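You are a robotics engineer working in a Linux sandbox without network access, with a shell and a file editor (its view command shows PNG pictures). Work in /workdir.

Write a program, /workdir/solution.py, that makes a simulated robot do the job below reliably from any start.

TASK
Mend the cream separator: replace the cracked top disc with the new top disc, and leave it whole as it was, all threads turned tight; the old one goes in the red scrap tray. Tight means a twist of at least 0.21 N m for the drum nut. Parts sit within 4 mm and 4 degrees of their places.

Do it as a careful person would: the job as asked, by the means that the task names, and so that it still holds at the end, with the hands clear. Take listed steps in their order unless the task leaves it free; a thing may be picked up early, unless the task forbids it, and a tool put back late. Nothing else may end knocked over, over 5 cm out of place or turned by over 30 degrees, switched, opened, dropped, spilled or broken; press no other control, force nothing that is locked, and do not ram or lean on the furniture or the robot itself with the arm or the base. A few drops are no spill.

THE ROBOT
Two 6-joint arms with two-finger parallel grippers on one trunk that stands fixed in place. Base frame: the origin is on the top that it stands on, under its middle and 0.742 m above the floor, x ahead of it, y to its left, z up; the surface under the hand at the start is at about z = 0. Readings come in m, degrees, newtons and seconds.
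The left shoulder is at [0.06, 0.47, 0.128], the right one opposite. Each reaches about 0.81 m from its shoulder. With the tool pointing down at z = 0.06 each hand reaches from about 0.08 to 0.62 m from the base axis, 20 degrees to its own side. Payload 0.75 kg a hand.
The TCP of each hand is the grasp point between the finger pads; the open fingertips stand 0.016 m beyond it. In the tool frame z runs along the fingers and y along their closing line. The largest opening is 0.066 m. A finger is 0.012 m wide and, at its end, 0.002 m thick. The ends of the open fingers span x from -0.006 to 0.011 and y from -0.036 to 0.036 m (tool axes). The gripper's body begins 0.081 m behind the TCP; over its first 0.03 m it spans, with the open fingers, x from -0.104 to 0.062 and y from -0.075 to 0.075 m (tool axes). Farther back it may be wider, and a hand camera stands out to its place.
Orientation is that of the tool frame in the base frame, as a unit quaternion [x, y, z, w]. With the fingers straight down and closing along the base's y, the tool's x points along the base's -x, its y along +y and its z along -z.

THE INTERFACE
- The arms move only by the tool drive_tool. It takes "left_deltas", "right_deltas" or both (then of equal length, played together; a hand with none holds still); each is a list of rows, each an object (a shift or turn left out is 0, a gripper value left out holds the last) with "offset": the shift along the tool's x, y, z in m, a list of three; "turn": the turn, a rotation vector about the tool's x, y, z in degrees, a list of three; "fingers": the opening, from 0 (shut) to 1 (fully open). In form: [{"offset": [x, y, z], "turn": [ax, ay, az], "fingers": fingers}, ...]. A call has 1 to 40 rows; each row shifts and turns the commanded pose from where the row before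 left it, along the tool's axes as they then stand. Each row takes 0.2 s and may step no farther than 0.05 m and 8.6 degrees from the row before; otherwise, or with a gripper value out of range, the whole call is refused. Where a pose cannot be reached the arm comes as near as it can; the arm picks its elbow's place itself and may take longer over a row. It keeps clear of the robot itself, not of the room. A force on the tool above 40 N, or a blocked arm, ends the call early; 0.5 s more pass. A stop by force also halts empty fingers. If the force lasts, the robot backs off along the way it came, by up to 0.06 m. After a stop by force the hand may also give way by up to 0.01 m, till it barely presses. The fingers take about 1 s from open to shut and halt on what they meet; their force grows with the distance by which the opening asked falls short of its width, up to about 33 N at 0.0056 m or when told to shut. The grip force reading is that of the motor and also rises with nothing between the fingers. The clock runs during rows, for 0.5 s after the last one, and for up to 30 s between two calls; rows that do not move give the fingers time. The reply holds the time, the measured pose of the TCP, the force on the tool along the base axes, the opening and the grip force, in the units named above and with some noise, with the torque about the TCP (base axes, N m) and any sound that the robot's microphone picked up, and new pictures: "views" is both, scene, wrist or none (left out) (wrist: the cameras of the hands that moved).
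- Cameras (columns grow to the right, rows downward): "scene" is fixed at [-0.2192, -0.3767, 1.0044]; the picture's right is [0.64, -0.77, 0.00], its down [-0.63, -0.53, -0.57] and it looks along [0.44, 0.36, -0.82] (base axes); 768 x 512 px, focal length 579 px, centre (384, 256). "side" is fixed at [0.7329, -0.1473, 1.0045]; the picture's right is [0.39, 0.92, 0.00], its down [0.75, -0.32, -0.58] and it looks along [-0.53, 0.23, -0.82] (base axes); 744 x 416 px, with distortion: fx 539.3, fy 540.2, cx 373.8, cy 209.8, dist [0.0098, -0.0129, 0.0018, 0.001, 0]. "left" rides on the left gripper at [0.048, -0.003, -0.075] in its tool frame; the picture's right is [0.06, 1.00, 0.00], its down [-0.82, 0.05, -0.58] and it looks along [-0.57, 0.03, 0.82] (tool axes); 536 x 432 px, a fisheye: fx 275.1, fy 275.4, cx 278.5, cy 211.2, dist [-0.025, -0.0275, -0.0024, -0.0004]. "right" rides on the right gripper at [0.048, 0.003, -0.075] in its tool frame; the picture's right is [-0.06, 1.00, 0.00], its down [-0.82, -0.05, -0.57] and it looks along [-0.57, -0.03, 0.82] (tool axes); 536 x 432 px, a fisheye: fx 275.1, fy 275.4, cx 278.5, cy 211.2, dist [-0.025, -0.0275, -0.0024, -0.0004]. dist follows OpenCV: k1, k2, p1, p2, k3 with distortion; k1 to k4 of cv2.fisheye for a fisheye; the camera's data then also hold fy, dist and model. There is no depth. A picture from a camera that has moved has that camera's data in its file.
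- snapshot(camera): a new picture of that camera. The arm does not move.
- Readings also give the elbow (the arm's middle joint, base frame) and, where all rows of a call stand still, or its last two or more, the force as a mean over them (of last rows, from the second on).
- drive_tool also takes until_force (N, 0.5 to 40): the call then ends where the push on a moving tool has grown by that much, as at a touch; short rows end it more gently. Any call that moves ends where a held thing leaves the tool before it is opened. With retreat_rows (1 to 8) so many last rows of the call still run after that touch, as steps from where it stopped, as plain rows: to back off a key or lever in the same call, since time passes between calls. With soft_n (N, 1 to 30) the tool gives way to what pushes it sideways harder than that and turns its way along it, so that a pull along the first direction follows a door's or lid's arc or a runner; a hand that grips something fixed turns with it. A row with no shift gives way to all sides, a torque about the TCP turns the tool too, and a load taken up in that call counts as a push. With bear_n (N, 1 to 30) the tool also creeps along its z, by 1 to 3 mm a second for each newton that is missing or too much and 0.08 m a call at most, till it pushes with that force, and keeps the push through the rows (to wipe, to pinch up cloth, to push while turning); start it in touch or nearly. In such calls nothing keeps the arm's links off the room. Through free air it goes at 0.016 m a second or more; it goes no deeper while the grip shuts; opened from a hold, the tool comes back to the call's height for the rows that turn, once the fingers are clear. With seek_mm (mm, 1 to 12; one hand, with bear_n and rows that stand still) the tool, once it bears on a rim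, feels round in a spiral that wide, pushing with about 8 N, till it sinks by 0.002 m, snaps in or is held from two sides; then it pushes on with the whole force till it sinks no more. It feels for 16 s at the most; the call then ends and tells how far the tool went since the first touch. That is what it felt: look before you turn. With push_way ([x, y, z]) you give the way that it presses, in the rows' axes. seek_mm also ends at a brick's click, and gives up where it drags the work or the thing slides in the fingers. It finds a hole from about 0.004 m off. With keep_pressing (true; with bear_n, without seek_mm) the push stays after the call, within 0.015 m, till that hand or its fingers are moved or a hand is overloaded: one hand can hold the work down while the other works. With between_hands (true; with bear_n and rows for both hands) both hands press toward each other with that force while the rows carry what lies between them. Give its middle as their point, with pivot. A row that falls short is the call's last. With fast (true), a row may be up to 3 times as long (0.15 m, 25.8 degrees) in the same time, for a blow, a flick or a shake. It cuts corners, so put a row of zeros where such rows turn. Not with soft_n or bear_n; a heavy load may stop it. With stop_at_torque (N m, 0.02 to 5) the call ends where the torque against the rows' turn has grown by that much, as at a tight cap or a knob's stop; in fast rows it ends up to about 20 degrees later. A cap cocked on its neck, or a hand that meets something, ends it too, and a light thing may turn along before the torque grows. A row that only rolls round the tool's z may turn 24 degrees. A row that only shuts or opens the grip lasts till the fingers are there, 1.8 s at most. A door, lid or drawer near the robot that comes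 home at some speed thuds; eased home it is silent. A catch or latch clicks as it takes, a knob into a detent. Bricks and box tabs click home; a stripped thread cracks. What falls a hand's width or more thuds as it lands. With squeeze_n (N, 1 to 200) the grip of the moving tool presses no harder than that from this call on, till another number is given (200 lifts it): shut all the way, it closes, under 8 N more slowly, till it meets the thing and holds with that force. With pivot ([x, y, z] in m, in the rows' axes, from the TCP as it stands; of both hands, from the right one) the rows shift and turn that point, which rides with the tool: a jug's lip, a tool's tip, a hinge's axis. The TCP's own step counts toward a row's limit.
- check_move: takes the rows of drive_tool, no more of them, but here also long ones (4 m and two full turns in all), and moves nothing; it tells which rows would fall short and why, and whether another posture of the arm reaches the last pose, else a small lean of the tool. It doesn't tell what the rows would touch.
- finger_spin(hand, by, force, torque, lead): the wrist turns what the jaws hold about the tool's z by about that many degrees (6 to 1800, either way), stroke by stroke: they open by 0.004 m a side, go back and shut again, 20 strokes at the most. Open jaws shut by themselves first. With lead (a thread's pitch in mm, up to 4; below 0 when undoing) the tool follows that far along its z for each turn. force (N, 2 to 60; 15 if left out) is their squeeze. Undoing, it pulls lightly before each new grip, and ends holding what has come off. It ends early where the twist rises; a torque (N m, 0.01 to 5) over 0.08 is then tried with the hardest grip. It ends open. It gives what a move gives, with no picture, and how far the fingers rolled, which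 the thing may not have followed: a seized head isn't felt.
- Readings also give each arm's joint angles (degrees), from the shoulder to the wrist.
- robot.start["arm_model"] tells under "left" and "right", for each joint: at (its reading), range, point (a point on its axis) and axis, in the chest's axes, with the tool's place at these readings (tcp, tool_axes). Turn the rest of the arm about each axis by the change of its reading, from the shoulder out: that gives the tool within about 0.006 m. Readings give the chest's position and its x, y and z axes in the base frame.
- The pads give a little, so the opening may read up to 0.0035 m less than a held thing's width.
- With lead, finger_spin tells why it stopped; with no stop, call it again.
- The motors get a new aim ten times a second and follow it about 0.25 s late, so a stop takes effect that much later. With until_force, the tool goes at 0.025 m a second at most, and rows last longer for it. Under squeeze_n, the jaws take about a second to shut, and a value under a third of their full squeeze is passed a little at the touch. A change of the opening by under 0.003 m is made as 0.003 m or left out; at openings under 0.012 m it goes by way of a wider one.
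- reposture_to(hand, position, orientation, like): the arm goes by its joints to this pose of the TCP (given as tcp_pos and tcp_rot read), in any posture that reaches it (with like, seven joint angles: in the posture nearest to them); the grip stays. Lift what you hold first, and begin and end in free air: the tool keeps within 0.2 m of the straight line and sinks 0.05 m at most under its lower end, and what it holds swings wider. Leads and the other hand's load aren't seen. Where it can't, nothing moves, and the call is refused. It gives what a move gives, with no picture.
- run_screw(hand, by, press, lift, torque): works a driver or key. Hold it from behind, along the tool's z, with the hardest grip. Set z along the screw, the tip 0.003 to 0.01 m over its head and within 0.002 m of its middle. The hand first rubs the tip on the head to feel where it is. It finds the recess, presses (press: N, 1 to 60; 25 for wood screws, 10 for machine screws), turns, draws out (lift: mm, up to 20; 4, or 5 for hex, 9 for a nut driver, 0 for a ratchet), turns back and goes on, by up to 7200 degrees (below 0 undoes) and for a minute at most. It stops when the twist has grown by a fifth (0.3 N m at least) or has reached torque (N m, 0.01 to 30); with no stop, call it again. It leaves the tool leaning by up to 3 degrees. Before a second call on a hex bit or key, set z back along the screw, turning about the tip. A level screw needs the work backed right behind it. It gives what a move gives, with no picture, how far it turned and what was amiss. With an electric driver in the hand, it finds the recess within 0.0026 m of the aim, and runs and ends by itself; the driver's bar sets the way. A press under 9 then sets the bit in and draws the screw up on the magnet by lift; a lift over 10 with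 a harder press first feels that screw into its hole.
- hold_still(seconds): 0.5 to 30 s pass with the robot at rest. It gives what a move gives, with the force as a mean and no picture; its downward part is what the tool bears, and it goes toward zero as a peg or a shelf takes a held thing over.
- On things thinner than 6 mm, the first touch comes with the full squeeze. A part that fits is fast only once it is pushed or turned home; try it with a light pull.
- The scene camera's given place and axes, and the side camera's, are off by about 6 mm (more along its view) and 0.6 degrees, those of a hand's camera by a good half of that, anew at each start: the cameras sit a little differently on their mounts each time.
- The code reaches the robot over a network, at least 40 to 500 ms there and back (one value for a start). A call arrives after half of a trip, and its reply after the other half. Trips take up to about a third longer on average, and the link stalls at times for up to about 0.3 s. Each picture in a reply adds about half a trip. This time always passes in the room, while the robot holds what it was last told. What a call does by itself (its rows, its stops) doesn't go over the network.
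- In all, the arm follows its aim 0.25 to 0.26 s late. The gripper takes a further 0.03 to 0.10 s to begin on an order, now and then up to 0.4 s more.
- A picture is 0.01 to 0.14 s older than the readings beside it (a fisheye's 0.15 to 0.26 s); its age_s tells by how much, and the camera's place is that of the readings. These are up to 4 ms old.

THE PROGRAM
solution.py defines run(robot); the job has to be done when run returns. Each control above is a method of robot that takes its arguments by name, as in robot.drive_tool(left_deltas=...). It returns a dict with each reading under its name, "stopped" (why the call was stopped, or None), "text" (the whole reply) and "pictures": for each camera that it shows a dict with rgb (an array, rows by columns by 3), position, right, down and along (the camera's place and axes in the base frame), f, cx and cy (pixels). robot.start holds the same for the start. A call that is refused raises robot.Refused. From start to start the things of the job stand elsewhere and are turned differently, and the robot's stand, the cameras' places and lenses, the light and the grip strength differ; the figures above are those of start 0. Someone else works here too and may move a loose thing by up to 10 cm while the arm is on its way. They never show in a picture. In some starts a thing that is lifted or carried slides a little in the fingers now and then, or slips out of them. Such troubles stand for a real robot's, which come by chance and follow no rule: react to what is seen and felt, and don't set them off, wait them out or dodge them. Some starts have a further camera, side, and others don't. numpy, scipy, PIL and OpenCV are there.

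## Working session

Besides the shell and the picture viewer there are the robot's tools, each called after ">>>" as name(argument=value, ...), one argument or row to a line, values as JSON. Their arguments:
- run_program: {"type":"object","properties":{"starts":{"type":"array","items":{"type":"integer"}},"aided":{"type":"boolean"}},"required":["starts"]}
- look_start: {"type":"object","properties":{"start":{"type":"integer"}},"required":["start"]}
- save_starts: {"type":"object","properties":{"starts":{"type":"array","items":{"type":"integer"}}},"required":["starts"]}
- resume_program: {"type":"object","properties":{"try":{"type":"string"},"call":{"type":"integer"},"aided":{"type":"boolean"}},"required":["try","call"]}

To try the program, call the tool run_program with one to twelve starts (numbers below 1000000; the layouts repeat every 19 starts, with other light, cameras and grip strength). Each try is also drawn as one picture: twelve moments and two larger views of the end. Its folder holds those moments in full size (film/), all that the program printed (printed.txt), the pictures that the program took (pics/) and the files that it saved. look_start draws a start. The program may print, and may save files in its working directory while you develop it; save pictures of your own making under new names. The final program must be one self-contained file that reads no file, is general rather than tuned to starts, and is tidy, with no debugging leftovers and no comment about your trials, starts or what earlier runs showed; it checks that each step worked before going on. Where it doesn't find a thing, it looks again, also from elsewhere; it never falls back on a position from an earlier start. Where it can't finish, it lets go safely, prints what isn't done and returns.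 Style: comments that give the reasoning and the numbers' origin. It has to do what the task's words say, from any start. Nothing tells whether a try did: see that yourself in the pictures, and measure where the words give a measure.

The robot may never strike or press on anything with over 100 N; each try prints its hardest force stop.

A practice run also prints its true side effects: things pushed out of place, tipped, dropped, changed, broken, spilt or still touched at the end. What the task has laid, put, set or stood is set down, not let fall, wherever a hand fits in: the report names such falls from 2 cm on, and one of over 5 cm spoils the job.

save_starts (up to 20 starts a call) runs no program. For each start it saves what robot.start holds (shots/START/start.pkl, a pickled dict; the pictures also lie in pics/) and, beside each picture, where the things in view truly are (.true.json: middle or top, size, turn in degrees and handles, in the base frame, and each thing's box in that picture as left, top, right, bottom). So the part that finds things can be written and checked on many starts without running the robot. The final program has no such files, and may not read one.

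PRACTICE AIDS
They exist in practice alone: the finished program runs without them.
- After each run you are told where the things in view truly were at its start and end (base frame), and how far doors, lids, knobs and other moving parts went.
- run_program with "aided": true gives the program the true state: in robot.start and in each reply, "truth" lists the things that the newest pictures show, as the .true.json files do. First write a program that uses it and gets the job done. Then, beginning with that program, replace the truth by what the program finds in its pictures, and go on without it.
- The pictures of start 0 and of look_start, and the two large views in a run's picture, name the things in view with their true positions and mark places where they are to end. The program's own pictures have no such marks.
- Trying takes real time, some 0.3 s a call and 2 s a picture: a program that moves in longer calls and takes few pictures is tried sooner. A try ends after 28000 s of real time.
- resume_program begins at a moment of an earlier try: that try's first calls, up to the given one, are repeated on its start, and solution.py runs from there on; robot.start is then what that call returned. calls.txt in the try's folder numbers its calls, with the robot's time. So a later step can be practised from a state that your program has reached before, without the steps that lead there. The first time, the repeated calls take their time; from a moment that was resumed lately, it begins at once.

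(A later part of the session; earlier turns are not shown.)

```bash
cd /workdir; cat src/a_geometry.py src/b_sight.py
```

```text
from collections import Counter, namedtuple
from contextlib import suppress
from functools import partial
from types import SimpleNamespace

import cv2
import numpy as np
from scipy.linalg import block_diag
from scipy.spatial.transform import Rotation

MM = 0.001
DEG = np.pi / 180
UP = np.array([0.0, 0.0, 1.0])


class Mishap(Exception):
    """A step didn't work out, but may do so at another attempt."""


# ------------------------------------------------------------------ rigid motions

def pose(at=(0, 0, 0), turn=(0, 0, 0)):
    """A 4 x 4 pose from a place and a rotation (a vector in radians, or a matrix)."""
    T = np.eye(4)
    T[:3, :3] = turn if np.ndim(turn) == 2 else Rotation.from_rotvec(np.array(turn, float)).as_matrix()
    T[:3, 3] = at
    return T


def inverse(T):
    return pose(-T[:3, :3].T @ T[:3, 3], T[:3, :3].T)


def carry(T, points):
    return np.asarray(points) @ T[:3, :3].T + T[:3, 3]


def turn_of(T):
    return Rotation.from_matrix(T[:3, :3]).as_rotvec()


def unit(v):
    return v / (np.linalg.norm(v, axis=-1, keepdims=True) + 1e-12)


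def screw(twist):
    """The motion that a small twist (shift, then turn about the origin) leads to."""
    shift, turn = twist[:3], twist[3:]
    swirl = np.cross(turn, shift)
    return pose(shift + swirl / 2 + np.cross(turn, swirl) / 6, turn)


def adjoint(T):
    """Rewrites a twist given in the frame T in the axes of T's parent."""
    A = np.zeros((6, 6))
    A[:3, :3] = A[3:, 3:] = T[:3, :3]
    A[:3, 3:] = np.cross(T[:3, 3], T[:3, :3].T).T
    return A


def raised(T, height, way=UP):
    return pose(height * way) @ T


def lifted(T, height):
    """Poses moved straight up or down to these heights."""
    T = np.array(T)
    T[..., 2, 3] = height
    return T


def turns(step):
    """Poses that go all round the upright in steps of so many degrees."""
    return np.array([pose(turn=angle * DEG * UP) for angle in range(0, 360, step)])


def camera_pose(picture):
    axes = np.array([picture["right"], picture["down"], picture["along"]], float).T
    return pose(picture["position"], Rotation.from_matrix(axes).as_matrix())


def heading_of(T):
    return np.arctan2(T[1, 0] - T[0, 1], T[0, 0] + T[1, 1])


def tilt_of(T):
    return np.arccos(np.clip(T[2, 2], -1, 1))


def levelled(T, height):
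    """The pose stood upright at that height, with the same heading."""
    return pose((*T[:2, 3], height), heading_of(T) * UP)


def spread(side, up, tilt, spin, about=(0, 0, 0)):
    """The covariance of a pose, from standard deviations in mm and in degrees about a point."""
    A = adjoint(pose(about))
    return A @ np.diag(np.square([side * MM, side * MM, up * MM, tilt * DEG, tilt * DEG, spin * DEG])) @ A.T


def crowding(gap, wanted):
    """A cost that sets in where a gap is less than wanted, and is infinite where there is none."""
    return np.where(gap > 0, 4 * np.square(np.maximum(1 - gap / wanted, 0)), np.inf)


# ------------------------------------------------------------------ shapes

class Lathe:
    """A solid of revolution. Its outline lists (radius, height) in mm with the solid on the
    left, and how well the circle at that corner and the flank after it show in a picture."""

    def __init__(self, outline, place=np.eye(4)):
        outline = np.array(outline, float)
        self.corners = np.vstack([outline[:, :2], outline[:1, :2]]) * MM
        self.circles, self.flanks = outline[:, 2], outline[:, 3]
        self.place = place

    def contour(self, eye, gap):
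        """Points, tangents and weights of the edges as seen from the eye, about gap apart,
        and for each a way off the surface, from where its visibility is tested."""
        eye = carry(inverse(self.place), eye)
        runs = np.diff(self.corners, axis=0)
        normals = unit(runs[:, ::-1] * [1, -1])
        rows = []
        for i, (r, z) in enumerate(self.corners[:-1]):
            if self.circles[i]:
                angles = np.linspace(0, 2 * np.pi, int(np.clip(6.3 * r / gap, 10, 160)), endpoint=False)
                out = unit(normals[i - 1] + normals[i])
                rows += [(a, r, z, 0, 1, 0, *out, self.circles[i], i, 0) for a in angles]
            # A flank's silhouette lies where its normal is square to the line of sight.
            count = int(np.linalg.norm(runs[i]) / gap)
            if self.flanks[i] and normals[i, 0] > 0.05:
                side = (r - normals[i, 1] / normals[i, 0] * (eye[2] - z)) / np.hypot(*eye[:2])
                if abs(side) < 0.97:
                    along = unit(runs[i])
                    rows += [(np.arctan2(eye[1], eye[0]) + sign * np.arccos(side), *(self.corners[i] + t * runs[i]),
                              along[0], 0, along[1], *normals[i], self.flanks[i], i, t)
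                             for t in (np.arange(count) + 0.5) / max(count, 1) for sign in (1, -1)]
        rows = np.array(rows).reshape(-1, 11)
        radial = np.c_[np.cos(rows[:, 0]), np.sin(rows[:, 0]), 0 * rows[:, 0]]
        points = radial * rows[:, 1:2] + UP * rows[:, 2:3]
        tangents = radial * rows[:, 3:4] + np.cross(UP, radial) * rows[:, 4:5] + UP * rows[:, 5:6]
        outward = radial * rows[:, 6:7] + UP * rows[:, 7:8]
        R = self.place[:3, :3]
        return carry(self.place, points), tangents @ R.T, rows[:, 8], outward @ R.T

    def hides(self, points, eye):
        """Whether the way from each point to the eye passes through one of the outline's cones."""
        back = inverse(self.place)
        P = carry(back, points)
        E = carry(back, eye) - P
        r, z = self.corners[:-1].T
        dr, dz = np.diff(self.corners, axis=0).T
        dz = np.where(np.abs(dz) < 2e-5, 2e-5, dz)
        start, rise = r + dr / dz * (P[:, 2:] - z), dr / dz * E[:, 2:]
        a = np.sum(E[:, :2] ** 2, 1)[:, None] - rise ** 2
        b = np.sum(P[:, :2] * E[:, :2], 1)[:, None] - start * rise
        c = np.sum(P[:, :2] ** 2, 1)[:, None] - start ** 2
        square = b * b - a * c
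        hidden = np.zeros(len(P), bool)
        for sign in (1, -1):
            t = (sign * np.sqrt(np.maximum(square, 0)) - b) / a
            share = (P[:, 2:] + t * E[:, 2:] - z) / dz
            hidden |= np.any((square > 0) & (t > 0) & (t < 1) & (share >= 0) & (share <= 1), 1)
        return hidden


class Wire:
    """A line of edges through corners given in mm. It hides nothing."""

    def __init__(self, corners, weight=1.0, closed=True):
        self.corners = np.array(list(corners) + list(corners[:1]) * closed) * MM
        self.weight = weight

    def contour(self, eye, gap):
        runs = np.diff(self.corners, axis=0)
        ends = np.r_[0, np.cumsum(np.linalg.norm(runs, axis=1))]
        marks = np.arange(gap / 2, ends[-1], gap)
        i = np.searchsorted(ends, marks) - 1
        points = self.corners[i] + unit(runs[i]) * (marks - ends[i])[:, None]
        return points, unit(runs[i]), np.full(len(i), self.weight), unit(eye - points)

    def hides(self, points, eye):
        return np.zeros(len(points), bool)


# ------------------------------------------------------------------ where things are believed to be

class Frame:
    """A pose relative to a parent (or to the room), with its error as a part of the belief."""

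    def __init__(self, belief, local, covariance, parent=None):
        self.belief, self.local, self.parent = belief, local, parent
        self.index = belief.add(self, covariance)

    def pose(self):
        return self.local if self.parent is None else self.parent.pose() @ self.local

    def jacobian(self):
        """The twist of this frame in the room per unit of each of the belief's errors."""
        J = np.zeros((6, len(self.belief.covariance))) if self.parent is None else self.parent.jacobian()
        J[:, self.index] += adjoint(self.pose())
        return J

    def rides_on(self, frame):
        return self is frame or self.parent is not None and self.parent.rides_on(frame)

    def correct(self, error):
        self.local = self.local @ screw(error)

    def loosen(self, covariance):
        """Admits that the frame may have moved by that much, in its own axes."""
        self.belief.covariance[self.index, self.index] += covariance

    def reset(self, local, covariance, parent=None):
        """Forgets all that was known of the pose."""
        self.local, self.parent = local, parent
        self.belief.covariance[self.index] = self.belief.covariance[:, self.index] = 0
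        self.loosen(covariance)

    def hand_to(self, parent, turn=np.eye(4)):
        """From now on the frame rides with this parent, turned in itself if asked. Its place and doubt stay."""
        T, before = self.pose() @ turn, self.jacobian()
        self.parent, self.local = parent, T if parent is None else inverse(parent.pose()) @ T
        change = np.eye(len(self.belief.covariance))
        change[self.index] += adjoint(inverse(T)) @ (before - self.jacobian())
        self.belief.covariance = change @ self.belief.covariance @ change.T


class Part(Frame):
    """A thing on the table. Its frame lies in the middle of its foot, z up along its axis. Its
    body and its pipe, if any, can be fitted by themselves. Until it is found it is kept far
    below the floor, where it hides nothing."""

    def __init__(self, belief, name, body, pipes=()):
        super().__init__(belief, np.eye(4), np.zeros((6, 6)))
        self.name, self.shapes = name, [*body, *pipes]
        self.body, self.pipe = (SimpleNamespace(pose=self.pose, jacobian=self.jacobian, shapes=shapes)
                                for shapes in (body, pipes))
        belief.parts.append(self)
        self.forget()

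    def forget(self):
        self.reset(pose(-9 * UP), np.zeros((6, 6)))

    def found(self):
        return self.pose()[2, 3] > -1


class Belief:
    """One Kalman filter over the errors of arms, cameras and parts. Every picture ties some of
    them together, so the arms are calibrated while the parts are measured."""

    def __init__(self):
        self.frames, self.parts, self.covariance = [], [], np.zeros((0, 0))

    def add(self, frame, covariance):
        index = slice(len(self.covariance), len(self.covariance) + len(covariance))
        self.frames.append(frame)
        self.covariance = np.pad(self.covariance, (0, len(covariance)))
        self.covariance[index, index] = covariance
        return index

    def correct(self, errors):
        for frame in self.frames:
            frame.correct(errors[frame.index])

    def save(self):
        return self.covariance.copy(), [(frame.local.copy(), frame.parent) for frame in self.frames]

    def restore(self, saved):
        self.covariance = saved[0].copy()
        for frame, (local, parent) in zip(self.frames, saved[1]):
            frame.local, frame.parent = local.copy(), parent


# ------------------------------------------------------------------ pictures

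class View:
    """One picture with its lens and the frame of its camera."""

    BINS = 8        # edges are sorted by their direction into so many bins

    def __init__(self, picture, camera):
        self.camera, self.rgb = camera, picture["rgb"]
        self.focal = np.array([picture["f"], picture.get("fy", picture["f"])])
        self.centre = np.array([picture["cx"], picture["cy"]]) - 0.5      # pixel centres are whole numbers here
        self.fisheye = picture.get("model") == "fisheye"
        self.lens = np.array(picture.get("dist", np.zeros(5)), float)
        self.image = cv2.GaussianBlur(self.rgb.astype(np.float32), (0, 0), 0.7)
        self.open = np.zeros(self.rgb.shape[:2], np.uint8)       # 1 where the room can be seen
        self.open[3:-3, 3:-3] = 1
        self.glare = cv2.erode(np.uint8(self.rgb.min(2) > 240), np.ones((5, 5)))     # 1 where all is burnt out white
        self.nearness = {}

    def project(self, points):
        """The pixels of points given in the camera's axes."""
        x, y, z = np.moveaxis(points, -1, 0)
        k = self.lens
        if self.fisheye:
            r = np.hypot(x, y) + 1e-12
            angle = np.minimum(np.arctan2(r, z), 1.35)           # the lens's polynomial folds back beyond
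            s = angle * angle
            scale = angle * (1 + s * (k[0] + s * (k[1] + s * (k[2] + s * k[3])))) / r
            u, v = x * scale, y * scale
        else:
            x, y = (np.clip(c / np.maximum(z, MM), -1.5, 1.5) for c in (x, y))
            s = x * x + y * y
            scale = 1 + s * (k[0] + s * (k[1] + s * k[4]))
            u = x * scale + 2 * k[2] * x * y + k[3] * (s + 2 * x * x)
            v = y * scale + 2 * k[3] * x * y + k[2] * (s + 2 * y * y)
        return np.stack([u, v], -1) * self.focal + self.centre

    def pixels(self, points):
        return self.project(carry(inverse(self.camera.pose()), points))

    def read(self, layer, pixels, *first):
        """The values of a map at these pixels; beyond the picture, those of its border."""
        height, width = layer.shape[-2:]
        column = np.clip(pixels[..., 0] + 0.5, 0, width - 1).astype(int)
        row = np.clip(pixels[..., 1] + 0.5, 0, height - 1).astype(int)
        return layer[(*first, row, column)]

    def clear(self, points, parts):
        """Whether none of these parts stands between each point and the camera."""
        eye, seen = self.camera.pose()[:3, 3], np.ones(len(points), bool)
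        for part in parts:
            back = inverse(part.pose())
            for shape in part.shapes:
                seen[seen] = ~shape.hides(carry(back, points[seen]), carry(back, eye))
        return seen

    def tinted(self, pixels, mix, plain):
        """How much these pixels have a spout's colour, from 0 to 1; NaN where the room can't be seen."""
        value = np.array(mix) @ np.log(self.read(self.image.transpose(2, 0, 1), pixels, slice(None)) + 20)
        return np.where(self.read(self.open, pixels), np.clip((value - plain) / 0.3, 0, 1), np.nan)

    def edge_map(self, blur):
        """For each direction, how much nearer to such an edge a pixel is than those around it.
        Taking off the surroundings keeps busy patches, like the leaflet, from attracting a fit."""
        if not self.nearness:
            even = 100 * np.log(self.image + 60)                 # lifts the edges in the shade
            dx, dy = cv2.Sobel(even, -1, 1, 0), cv2.Sobel(even, -1, 0, 1)
            edges = cv2.Canny((4 * dx).astype(np.int16), (4 * dy).astype(np.int16), 40, 75, L2gradient=True) > 0
            way = np.arctan2(np.sum(2 * dx * dy, 2), np.sum(dx * dx - dy * dy, 2)) / (2 * np.pi) * self.BINS
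            apart = [np.abs((way - b + self.BINS / 2) % self.BINS - self.BINS / 2) for b in range(self.BINS)]
            self.nearness[0] = [cv2.distanceTransform(np.uint8(~(edges & (a < 0.9) & (self.open > 0))), cv2.DIST_L2, 3)
                                for a in apart]
        if blur not in self.nearness:
            near = [np.exp(-0.5 * np.square(d / blur)) for d in self.nearness[0]]
            self.nearness[blur] = np.array([(n - 0.7 * cv2.blur(n, (41, 41))) * self.open for n in near])
        return self.nearness[blur]

    def snap(self, pixels, normals, sigma):
        """For each pixel: how far along its normal the likeliest edge lies, and how well that matches, from 0 to 1."""
        steps = np.arange(-np.ceil(2.5 * sigma) - 1, np.ceil(2.5 * sigma) + 1.1, 0.5)
        line = pixels[:, None] + steps[:, None] * normals[:, None]
        colours = 0
        for aside in (-1.5, 0, 1.5):                             # a mean along the edge quiets the grain
            grid = np.float32(line + aside * (normals[:, None, ::-1] * [1, -1]))
            colours = colours + cv2.remap(self.image, grid[..., 0], grid[..., 1], cv2.INTER_CUBIC) / 3
        slope = np.linalg.norm(colours[:, 2:] - colours[:, :-2], axis=2)
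        before, here, after = slope[:, :-2], slope[:, 1:-1], slope[:, 2:]
        peak = (here >= before) & (here > after)
        offsets = steps[2:-2] + peak * 0.25 * (before - after) / np.minimum(before - 2 * here + after, -1e-6)
        faint = 0.03 * (colours[:, 2:-2].mean(2) + 60)           # the slope that grain and wood alone give
        sure = peak * here ** 2 / (here ** 2 + faint ** 2) * (0.6 + 0.4 * here / (here.max(1)[:, None] + 1e-6))
        match = sure * np.exp(-0.5 * np.square(offsets / sigma))
        return offsets[np.arange(len(pixels)), match.argmax(1)], match.max(1)


class Outline:
    """The edges of some parts as one view ought to show them."""

    def __init__(self, view, parts, spacing=4.0):
        camera = view.camera.pose()
        eye, pieces = camera[:3, 3], []
        for number, part in enumerate(parts):
            T = part.pose()
            gap = spacing * np.linalg.norm(T[:3, 3] + 0.03 * T[:3, 2] - eye) / view.focal[0]
            for shape in part.shapes:
                points, tangents, weights, outward = shape.contour(carry(inverse(T), eye), gap)
                pieces.append((carry(T, points), tangents @ T[:3, :3].T, weights, outward @ T[:3, :3].T,
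                               np.full(len(points), number)))
        points, tangents, weights, outward, owners = map(np.concatenate, zip(*pieces))
        # The test starts a little toward the eye, or a foot that is believed a hair too low would sink from sight.
        seen = view.clear(points + 0.4 * MM * outward + 1.5 * MM * unit(eye - points), view.camera.belief.parts)
        self.points, self.owners = points[seen], owners[seen]
        local = carry(inverse(camera), self.points)
        self.pixels = view.project(local)
        self.weights = weights[seen] * (1 - 0.8 * view.read(view.glare, self.pixels))
        # How a pixel moves with its point, and from that the edge's normal in the picture.
        self.slopes = np.stack([view.project(local + 1e-5 * axis) - self.pixels for axis in camera[:3, :3]], 2) / 1e-5
        self.normals = unit(np.einsum("nij,nj->ni", self.slopes, tangents[seen]))[:, ::-1] * [1, -1]
        self.bins = np.round(np.arctan2(*self.normals.T[::-1]) / np.pi * View.BINS).astype(int) % View.BINS
        self.open = view.read(view.open, self.pixels) > 0


class Fit:
    """Fits the edges of some parts to one view. All poses that the belief allows are written as
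    a vector z of independent unit errors; z is searched by sampling and then polished."""

    def __init__(self, view, parts):
        self.view, self.parts, self.belief = view, parts, view.camera.belief
        relative = np.vstack([part.jacobian() - view.camera.jacobian() for part in parts])
        values, vectors = np.linalg.eigh(relative @ self.belief.covariance @ relative.T)
        self.errors = self.belief.covariance @ relative.T @ (vectors[:, values > 1e-11] / np.sqrt(values[values > 1e-11]))
        self.twists = (relative @ self.errors).reshape(len(parts), 6, -1)
        self.start = [frame.local.copy() for frame in self.belief.frames]
        self.z = np.zeros(self.errors.shape[1])
        self.eye = np.eye(len(self.z))

    def set(self, z):
        for frame, local in zip(self.belief.frames, self.start):
            frame.local = local.copy()
        self.belief.correct(self.errors @ z)
        self.z = z

    def motion(self, outline):
        """How the outline's points move with z."""
        twists = self.twists[outline.owners]
        return twists[:, :3] + np.cross(twists[:, 3:], outline.points[:, :, None], axis=1)

    def guesses(self, dice):
        """The six likeliest values of z that lie apart, by a search that narrows from 8 to 2 px.
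        At each blur it varies only those ways that move the outline enough to show."""
        outline = Outline(self.view, self.parts)
        near = np.flatnonzero(np.linalg.norm(outline.pixels - self.view.centre, axis=1) < 400)
        if len(near) < 12:
            return [self.z]
        some = near[::len(near) // 160 + 1]
        motion = self.motion(outline)[some]
        flow = outline.slopes[some] @ motion
        _, sizes, ways = np.linalg.svd(np.concatenate(flow) / np.sqrt(len(some)), full_matrices=False)     # sizes in px
        if np.linalg.norm(sizes) < 1.5:
            return [self.z]
        camera = self.view.camera.pose()
        points = carry(inverse(camera), outline.points[some] - motion @ self.z)
        motion = np.concatenate(camera[:3, :3].T @ motion @ ways.T)
        weights = 40 * outline.weights[some] / outline.weights[some].sum()
        blurs = (8, 8, 4, 4, 2, 2) if np.linalg.norm(sizes) > 6 else (4, 2, 2)
        tries = np.vstack([ways @ self.z, 1.4 * dice.normal(size=(3000, len(sizes))) * (sizes > 0.2 * blurs[0])])
        for blur in blurs:
            pixels = self.view.project(np.float32(points + (tries @ motion.T).reshape(len(tries), -1, 3)))
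            scores = self.view.read(self.view.edge_map(blur), pixels, outline.bins[some]) @ weights
            left, best = tries[np.argsort(0.2 * np.sum(tries ** 2, 1) - scores)], []
            while len(left) and len(best) < 30:
                best.append(left[0])
                left = left[np.linalg.norm((left - left[0]) * sizes, axis=1) > 0.8 * blur]
            jitter = (sizes > 0.2 * blur) / np.sqrt(3 + np.square(sizes / (0.4 * blur)))
            tries = np.vstack([best, np.repeat(best, 30, 0) + dice.normal(size=(30 * len(best), len(sizes))) * jitter])
        return best[:6] @ ways

    def polish(self, z, sigmas):
        """Gauss-Newton steps from z. Returns how well the result fits."""
        self.set(z)
        outline = Outline(self.view, self.parts)
        shown = outline.open
        pixels, normals, owners = outline.pixels[shown], outline.normals[shown], outline.owners[shown]
        flow = (outline.slopes @ self.motion(outline))[shown]
        rows = np.einsum("ni,nij->nj", normals, flow)
        totals = np.bincount(owners, outline.weights[shown], len(self.parts))
        # The errors of neighbouring points go together, so a part counts as 80 points at the most.
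        weights = outline.weights[shown] / (1 + totals / 80)[owners]
        self.information, self.shown, self.support, self.weakest = 0 * self.eye, totals, 0 * totals, 0
        self.framed = totals.sum() / (outline.weights.sum() + 1e-9)         # the share that is in the picture
        if len(rows) < 8:
            return -np.inf
        for sigma in sigmas:
            offsets, match = self.view.snap(pixels + flow @ (z - self.z), normals, sigma)
            self.information = rows.T @ (rows * (weights * match)[:, None]) / 0.7 ** 2
            z = z + np.linalg.solve(self.eye + self.information, rows.T @ (weights * match * offsets) / 0.7 ** 2 - z)
        self.set(z)
        self.support = np.bincount(owners, outline.weights[shown] * match, len(self.parts)) / (totals + 1e-9)
        ways = (normals @ turns(30)[:6, :2, 0].T) ** 4 * weights[:, None]
        self.weakest = np.min(match @ ways / (ways.sum(0) + 1e-9))          # the support in the poorest direction
        return np.sum(weights * (match - 0.25)) - 0.5 * z @ z

    def search(self):
        """The guesses move the outline as a whole, which is only right near by. So after a
        long way or a poor fit, they are made again from where the last round ended."""
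        dice, best = np.random.default_rng(0), []
        for _ in range(3):
            origin = self.z
            results = best + [(self.polish(z, (2.5, 1.8, 1.2, 1.0)), self.z) for z in self.guesses(dice)]
            self.score = self.polish(max(results, key=lambda result: result[0])[1], (1.5, 1.0, 1.0, 1.0))
            best = [(self.score, self.z)]
            if np.linalg.norm(self.z - origin) < (2.5 if self.match() > 0.72 else 1):
                break
        return self

    def match(self):
        """The share of the edges in view that the picture bears out."""
        return self.support @ self.shown / (self.shown.sum() + 1e-9)

    def accept(self):
        """Keeps the fit. Its doubt shrinks only as far as it convinces, so that a later picture can
        undo a false one. True fits mostly match by 0.7 to 0.9, false ones by less than 0.6."""
        known = np.clip((self.match() - 0.58) / 0.1, 0, 1) * (self.eye - np.linalg.inv(self.eye + self.information))
        self.belief.covariance = self.belief.covariance - self.errors @ known @ self.errors.T

    def reject(self):
        self.set(0 * self.z)
```

```bash
cd /workdir; cat src/c_parts.py src/d_arm.py
```

```text
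# ------------------------------------------------------------------ the parts

def rounded(length, width, radius, height):
    """The corners of a rounded rectangle, in mm."""
    return [((length / 2 - radius) * np.sign(np.cos(middle)) + radius * np.cos(a),
             (width / 2 - radius) * np.sign(np.sin(middle)) + radius * np.sin(a), height)
            for middle in np.radians([45, 135, 225, 315]) for a in middle + np.radians([-45, -15, 15, 45])]


def pipe(height):
    """A spout's pipe, which leaves its ring along x and droops by 6 degrees."""
    return Lathe([(5, 0, 0, 0), (8, 0, 0, 1), (6.5, 54.7, 1, 0), (5, 54.7, 0.5, 0)],
                 pose((61 * MM, 0, height * MM), (0, 96.3 * DEG, 0)))


DISC = Lathe([(7.7, 21, 0.3, 0), (25, 0, 0, 0), (29.3, 0, 1, 1), (13, 20, 0.3, 1), (13, 33, 1, 0), (7.7, 33, 1.5, 0)])
SHAPES = {
    "board": [Wire(rounded(320, 760, 1, 12), 0.5)],
    "base": [Lathe([(0, 0, 0, 0), (72.5, 0, 0.5, 0), (74, 12, 0, 1), (65, 67, 0, 0), (63.5, 70, 0.5, 0), (38, 70, 0.3, 0.6),
                    (38, 88.5, 0.6, 0), (36, 90, 0.6, 0), (23.3, 90, 1, 1), (8.8, 106, 0.3, 0), (6.7, 106, 0, 1), (6.7, 132, 0.5, 0),
                    (5.8, 132, 0, 1), (5.8, 143, 0, 0), (5, 144, 1, 0), (0, 144, 0, 0)])],
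    "tray": [Wire(rounded(125, 110, 10, 28)), Wire(rounded(119, 104, 7, 4), 0.3), Wire(rounded(125, 110, 10, 0), 0.3)],
    "old disc": [DISC],
    "new disc": [DISC],
    "hood": [Lathe([(33, 0, 0, 0), (36, 0, 0.7, 0.5), (36, 8, 1, 0.5), (19, 27, 0.7, 0.5), (19, 42, 1, 0), (7.7, 42, 1, 0),
                    (7.7, 38, 0.3, 0), (16, 38, 0, 0), (16, 26, 0, 0), (33, 7, 0, 0)])],
    "nut": [Lathe([(6, 0, 0, 0), (15, 0, 0.7, 0.7), (15, 12, 1, 0), (6, 12, 0.5, 0)])],
    "blue spout": [Lathe([(40, 0, 0.3, 0), (63, 0, 1, 1), (63, 40, 1, 0), (59, 40, 1, 0), (59, 4, 0.2, 0),
                          (43, 4, 0.2, 0), (43, 24, 0.7, 0), (40, 24, 0.7, 0)])],
    "yellow spout": [Lathe([(40, 7, 0.3, 0), (53, 7, 0, 0), (53, 0, 0, 0), (56, 0, 0.5, 0.5), (56, 7, 0, 0), (63, 7, 1, 1),
                            (63, 47, 1, 0), (59, 47, 1, 0), (59, 11, 0.2, 0), (43, 11, 0.2, 0), (43, 31, 0.7, 0),
                            (40, 31, 0.7, 0)])],
    "bowl": [Lathe([(0, 7, 0, 0), (53, 7, 0, 0), (53, 0, 0, 0), (56, 0, 0.5, 0.5), (56, 7, 0, 0), (63, 7, 0.7, 1), (72, 33, 0, 1),
                    (76.4, 75, 1, 0), (71.8, 75, 0.7, 0), (68, 33, 0, 0), (60, 10.6, 1, 0), (3.5, 10.6, 1.5, 0), (0, 10.6, 0, 0)])],
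}
PIPES = {"blue spout": [pipe(14.6)], "yellow spout": [pipe(22.2)]}
# A pipe's colour: a mix of the logarithms of red, green and blue, and the value of it that wood
# and steel stay below. The pipes measure some 0.4 more.
TINTS = {"blue spout": ((-1, 0, 1), -0.05), "yellow spout": ((0, 1, -1), 0.55)}

# Upright cylinders (x, y, top, radius) that cover each thing, the widest first.
COVER = {name: np.array(cylinders) * MM for name, cylinders in {
    "base": [(0, 0, 70, 74), (0, 0, 90, 38), (0, 0, 106, 23), (0, 0, 144, 7)],
    "old disc": [(0, 0, 8, 30), (0, 0, 20, 22), (0, 0, 33, 13)],
    "new disc": [(0, 0, 8, 30), (0, 0, 20, 22), (0, 0, 33, 13)],
    "hood": [(0, 0, 14, 36), (0, 0, 27, 28), (0, 0, 42, 19)],
    "nut": [(0, 0, 12, 15)],
    "blue spout": [(0, 0, 40, 63), (78, 0, 22, 14), (104, 0, 20, 14)],
    "yellow spout": [(0, 0, 47, 63), (78, 0, 30, 14), (104, 0, 27, 14)],
    "bowl": [(0, 0, 75, 77)],
    "tray": [(0, 0, 28, 55)] + [(x, y, 28, 42) for x in (-30, 30) for y in (-22.5, 22.5)],
}.items()}

# How each part is handled, in mm and degrees. The middle of the pads goes to 'radius' and 'height':
# the wide parts are pinched by their wall, the others by their neck. 'slope' tips the hand outward,
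# by the wall's own slope and some 3 degrees for the sag of a thing held at one side. The bowl hides
# the separator from the hand's camera, unless that swings out past its rim by a 'lean'. The fingers
# come in at 'opening' and read 'width' on a good grip. From 'entry' above its seat downward the
# part has little play, so there it is lined up before it goes on.
Handling = namedtuple("Handling", "radius height slope lean opening width entry")
HANDLING = {
    "bowl": Handling(73.3, 65.5, 9, -14, 22, 1.6, 12),
    "yellow spout": Handling(61, 40.5, 3, 0, 20, 2.4, 12),
    "blue spout": Handling(61, 33.5, 3, 0, 20, 2.4, 32),
    "nut": Handling(0, 12.5, 0, 0, 46, 27.5, 16),
    "hood": Handling(0, 39, 0, 0, 56, 37, 20),
    "old disc": Handling(0, 32, 0, 0, 46, 24, 37),
    "new disc": Handling(0, 32, 0, 0, 46, 24, 37),
}


# ------------------------------------------------------------------ the arms

TIP = np.array([3, 0, 15.5]) * MM       # the middle between the fingertips, in the tool frame
PAD = np.array([3, 0, 7]) * MM          # the middle of what the pads cover of a part
FULL_OPENING = 0.066
ROLL_LIMIT = 170 * DEG                  # the wrist rolls to 175 degrees

# The +y finger in mm, its y counted from half the opening, as measured in the hands' own pictures:
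# its three sharpest edges, and a line round all of it that the camera sees.
FINGER_EDGES = [[(-1.2, 0.1, 14.5), (-22.8, 6.1, -44.4)], [(-1.5, -0.1, 15.1), (7.5, 0, 15.2)],
                [(8.9, 1.9, 15.3), (15.1, 15.5, -15.6)]]
FINGER_SHADOW = np.array([(-19, 5, -59), (-27, 5, -52), (-23, 5, -44), (-1.5, -1, 16.5), (9.5, 2.5, 16.5),
                          (16, 17, -14.5), (25, 20, -38), (25, 29, -39), (28, 33, -50)]) * MM


class Arm(Frame):
    """A hand whose true pose is its reading, bent by errors that the pictures bring to light:
    six joint offsets, a shift of the arm's foot, and a rest that wanders as the arm moves.
    The sizes of these errors are those found by fitting pictures taken all over the table."""

    LASTING = np.square(np.r_[np.array([1.5, 0.6, 0.6, 3, 2, 3]) * DEG, [2 * MM] * 3])
    WANDER = spread(0.8, 0.8, 0.2, 0.25)

    def __init__(self, robot, belief, side):
        self.robot, self.side = robot, side
        self.held, self.wide = None, FULL_OPENING       # the part in the hand, and the opening that frees it
        model = robot.start["arm_model"][side]
        joints = np.array(model["point"])
        self.shoulder = joints[1] + robot.start["chest position"]
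        self.upper, self.fore, self.hand = np.linalg.norm([joints[3] - joints[1], joints[5] - joints[3],
                                                           joints[5] - model["tcp"]], axis=1)
        self.home = self.poses(self.shoulder * [1, 0.92, 1] + [0.22, 0, 0.17], -UP, 0)
        super().__init__(belief, np.zeros(15), block_diag(np.diag(self.LASTING), self.WANDER))
        self.reading, self.prior = None, belief.covariance[self.index, self.index].copy()
        self.take(robot.start)
        self.mount = inverse(self.reading) @ camera_pose(robot.start["pictures"][side])
        self.camera = Frame(belief, self.mount.copy(), spread(3, 4, 0.3, 0.3), self)

    # -- kinematics

    def posture(self, at, way):
        """Wrist, elbow and the axes of elbow, forearm and wrist for tools at 'at' that point
        along 'way', with the elbow up. Takes single vectors or arrays of them."""
        wrist = at - self.hand * way
        span = wrist - self.shoulder
        length = np.linalg.norm(span, axis=-1, keepdims=True)
        across = unit(np.cross(UP, span))
        along = np.minimum((length ** 2 + self.upper ** 2 - self.fore ** 2) / (2 * length), self.upper)
        elbow = self.shoulder + unit(span) * along + np.cross(unit(span), across) * np.sqrt(self.upper ** 2 - along ** 2)
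        forearm = unit(wrist - elbow)
        return wrist, elbow, across, forearm, unit(np.cross(forearm, way))

    def roll(self, T):
        """The angle of the last joint for these tool poses."""
        hinge = self.posture(T[..., :3, 3], T[..., :3, 2])[4]
        return np.arctan2(np.sum(np.cross(hinge, T[..., :3, 1]) * T[..., :3, 2], -1), np.sum(hinge * T[..., :3, 1], -1))

    def poses(self, at, way, roll):
        """The tool poses with these places, directions and angles of the last joint."""
        hinge, roll = self.posture(at, way)[4], np.asarray(roll)[..., None]
        closing = hinge * np.cos(roll) + np.cross(way, hinge) * np.sin(roll)
        T = np.zeros(closing.shape[:-1] + (4, 4))
        T[..., :3, :] = np.stack(np.broadcast_arrays(np.cross(closing, way), closing, way, at), -1)
        T[..., 3, 3] = 1
        return T

    def strain(self, T):
        """A cost for each tool pose: 0 where the arm is at ease, infinite where it can't go.
        The wrist bends to 126 degrees, and below 15 the forearm would whirl round."""
        wrist, _, _, forearm, _ = self.posture(T[..., :3, 3], T[..., :3, 2])
        spare = self.upper + self.fore - np.linalg.norm(wrist - self.shoulder, axis=-1)
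        bend = np.arccos(np.clip(np.sum(forearm * T[..., :3, 2], -1), -1, 1)) / DEG
        roll = np.abs(self.roll(T))
        return (2 * crowding(np.minimum(spare - 4 * MM, 0.44 - spare), 45 * MM) + 0.3 * np.square(roll / 2)
                + 3 * crowding(np.minimum(bend - 15, 124 - bend), 10) + 3 * crowding(ROLL_LIMIT - roll, 20 * DEG))

    def twists(self, reading):
        wrist, elbow, across, forearm, hinge = self.posture(reading[:3, 3], reading[:3, 2])
        axes = np.array([UP, across, across, forearm, hinge, reading[:3, 2]])
        through = np.array([self.shoulder, self.shoulder, elbow, wrist, wrist, wrist])
        return np.c_[np.r_[np.cross(through, axes).T, axes.T], np.eye(6, 3)]

    def truth(self, reading):
        return screw(self.twists(reading) @ self.local[:9]) @ reading @ screw(self.local[9:])

    def pose(self):
        return self.truth(self.reading)

    def jacobian(self):
        J = np.zeros((6, len(self.belief.covariance)))
        J[:, self.index] = np.c_[self.twists(self.reading), adjoint(self.pose())]
        return J

    def correct(self, error):
        self.local = self.local + error

    def register(self, reading):
        """Takes a new reading. The farther the hand has gone, the less the wandering error is known."""
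        if self.reading is not None:
            step = inverse(self.reading) @ reading
            keep = np.exp(-np.linalg.norm(step[:3, 3]) / 0.15 - np.linalg.norm(turn_of(step)) / 2 - 0.01)
            wander = slice(self.index.start + 9, self.index.stop)
            self.local[9:] *= keep
            self.belief.covariance[wander] *= keep
            self.belief.covariance[:, wander] *= keep
            self.belief.covariance[wander, wander] += (1 - keep ** 2) * self.WANDER
        self.reading = reading

    # -- motion

    def take(self, reply):
        self.register(pose(reply[self.side + "_tcp_pos"], Rotation.from_quat(reply[self.side + "_tcp_rot"]).as_matrix()))
        self.opening = reply[self.side + "_opening"]
        self.push = reply[self.side + "_wrist_force"][2]
        self.twist = -self.reading[:3, 2] @ reply[self.side + "_wrist_torque"]

    def at_home(self):
        return np.linalg.norm(self.pose()[:3, 3] - self.home[:3, 3]) < 0.04

    def has_lost(self):
        """Whether the fingers have shut much farther than the held part would let them."""
        width = HANDLING[self.held.name].width * MM if self.held else 0
        return self.held and self.opening < max(width - 6 * MM, 0.45 * width)

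    def drive(self, rows, **stops):
        """Plays the rows. Returns whether all of them ran."""
        for first in range(0, len(rows), 40):
            try:
                reply = self.robot.drive_tool(**{self.side + "_deltas": rows[first:first + 40]}, views="none", **stops)
            except self.robot.Refused as refusal:
                raise Mishap(f"a move was refused ({refusal})") from None
            self.take(reply)
            if self.has_lost():
                raise Mishap(f"the {self.held.name} has slipped out of the fingers")
            if reply["stopped"]:
                return False
        return True

    def line(self, start, end, count):
        """Poses along the straight line, rolling the way that the wrist's stops allow."""
        t = np.linspace(0, 1, count + 1)[:, None]
        return self.poses(start[:3, 3] * (1 - t) + end[:3, 3] * t, unit(start[:3, 2] * (1 - t) + end[:3, 2] * t),
                          self.roll(start) * (1 - t[:, 0]) + self.roll(end) * t[:, 0])

    def move(self, *targets, step=0.03, **stops):
        """Moves the true tool through these poses. The rows are laid from the reading on, so the
        joints' friction makes the hand fall short by some millimetres, but never overshoot."""
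        rows, start = [], self.reading
        for target in targets:
            end = target
            for _ in range(3):
                end = end @ inverse(self.truth(end)) @ target
            rough = self.line(start, end, 12)
            swing = 12 * max(np.linalg.norm(turn_of(inverse(a) @ b)) for a, b in zip(rough, rough[1:]))
            path = self.line(start, end, int(max(np.linalg.norm(end[:3, 3] - start[:3, 3]) / step, swing / (7 * DEG))) + 1)
            for a, b in zip(path, path[1:]):
                change = inverse(a) @ b
                rows.append({"offset": change[:3, 3].tolist(), "turn": (turn_of(change) / DEG).tolist()})
            start = end
        return self.drive(rows + [{}], **stops)

    def near(self, target, within, height, point):
        """Whether a point of the tool is that near its place, sideways and in height, and the tool is turned right."""
        miss = carry(target, point) - carry(self.pose(), point)
        return (np.linalg.norm(miss[:2]) < within and abs(miss[2]) < height
                and np.linalg.norm(turn_of(inverse(self.pose()) @ target)) < 1.5 * DEG)

    def settle(self, target, within, height, point=TIP):
        """Corrects until the tool is near the target. Shoulder and elbow break loose in jumps of
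        up to 8 mm, mostly in height, so they go down gently and leave the last bit sideways to the wrist."""
        for _ in range(8):
            if self.near(target, within, height, point):
                return
            now = self.pose()
            miss = carry(target, point) - carry(now, point)
            wrist = carry(now, -self.hand * UP)
            lever = carry(now, point) - wrist
            swung = pose(wrist, np.cross(lever, miss * [1, 1, 0]) / (lever @ lever)) @ pose(-wrist) @ now
            if self.near(target, 4 * MM, height, point) and np.linalg.norm(turn_of(inverse(swung) @ target)) < 1.3 * DEG:
                self.move(swung)
            elif miss[2] < -height:
                self.move(raised(target, height / 2), step=2 * MM, until_force=10)
            else:
                self.move(raised(target, -miss[2] * (abs(miss[2]) < height)), step=0.02)

    def lower(self, target, way=UP):
        """Goes gently down to a pose, from that way. Returns the height that is left where something bears
        the hand. A long way ends up to 12 mm too low, so it is aimed short. Friction reads as up to 7 N,
        so a touch takes 10. Pushing on would twist a part in the fingers, unless it is all but seated."""
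        left, touches = (self.pose() - target)[:3, 3] @ way, 0
        for _ in range(10):
            if left < 1.5 * MM or touches > (left < 6 * MM):
                break
            ran = self.move(raised(target, min(left / 2, 8 * MM) * (left > 10 * MM), way), step=2 * MM, until_force=10)
            left, touches = (self.pose() - target)[:3, 3] @ way, touches + (not ran or self.push > 12)
        return left

    def spin(self, angle, lead=0.0, step=20 * DEG, **stops):
        """Rolls the tool about its own axis, going ahead by 'lead' for each full turn."""
        count = int(abs(angle) / step) + 1
        row = {"turn": [0, 0, angle / count / DEG], "offset": [0, 0, lead * angle / count / (2 * np.pi)]}
        return self.drive([row] * count, **stops)

    def fingers(self, opening):
        self.wide = opening or self.wide
        self.drive([{"fingers": opening / FULL_OPENING}, {}])

    def balls(self, opening):
        """Balls (x, y, z, radius) in the tool frame that cover the fingers, the gripper's body and its camera."""
        half = opening / 2 / MM
        fingers = [(x, sign * (half + y), z, r) for sign in (1, -1)
                   for x, y, z, r in ((3, 1, 11, 6), (2, 6, -5, 12), (0, 11, -25, 20), (0, 15, -48, 28))]
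        body = [(x, y, -106, 27) for x in (-80, -25, 40) for y in (-52, 0, 52)]
        return np.array(fingers + body + [(60, 0, -90, 32), (0, 0, -160, 60), (0, 0, -210, 55)]) * MM

    def bulk(self):
        """Balls in the room that cover the whole arm with a margin, for blanking it out of pictures."""
        T, balls = self.pose(), self.balls(self.opening)
        wrist, elbow = self.posture(T[:3, 3], T[:3, 2])[:2]
        links = np.vstack([np.linspace(self.shoulder, elbow, 7), np.linspace(elbow, wrist, 7)])
        return np.r_[np.c_[carry(T, balls[:, :3]), balls[:, 3] + 20 * MM], np.c_[links, [0.06] * 7 + [0.08] * 7]]
```

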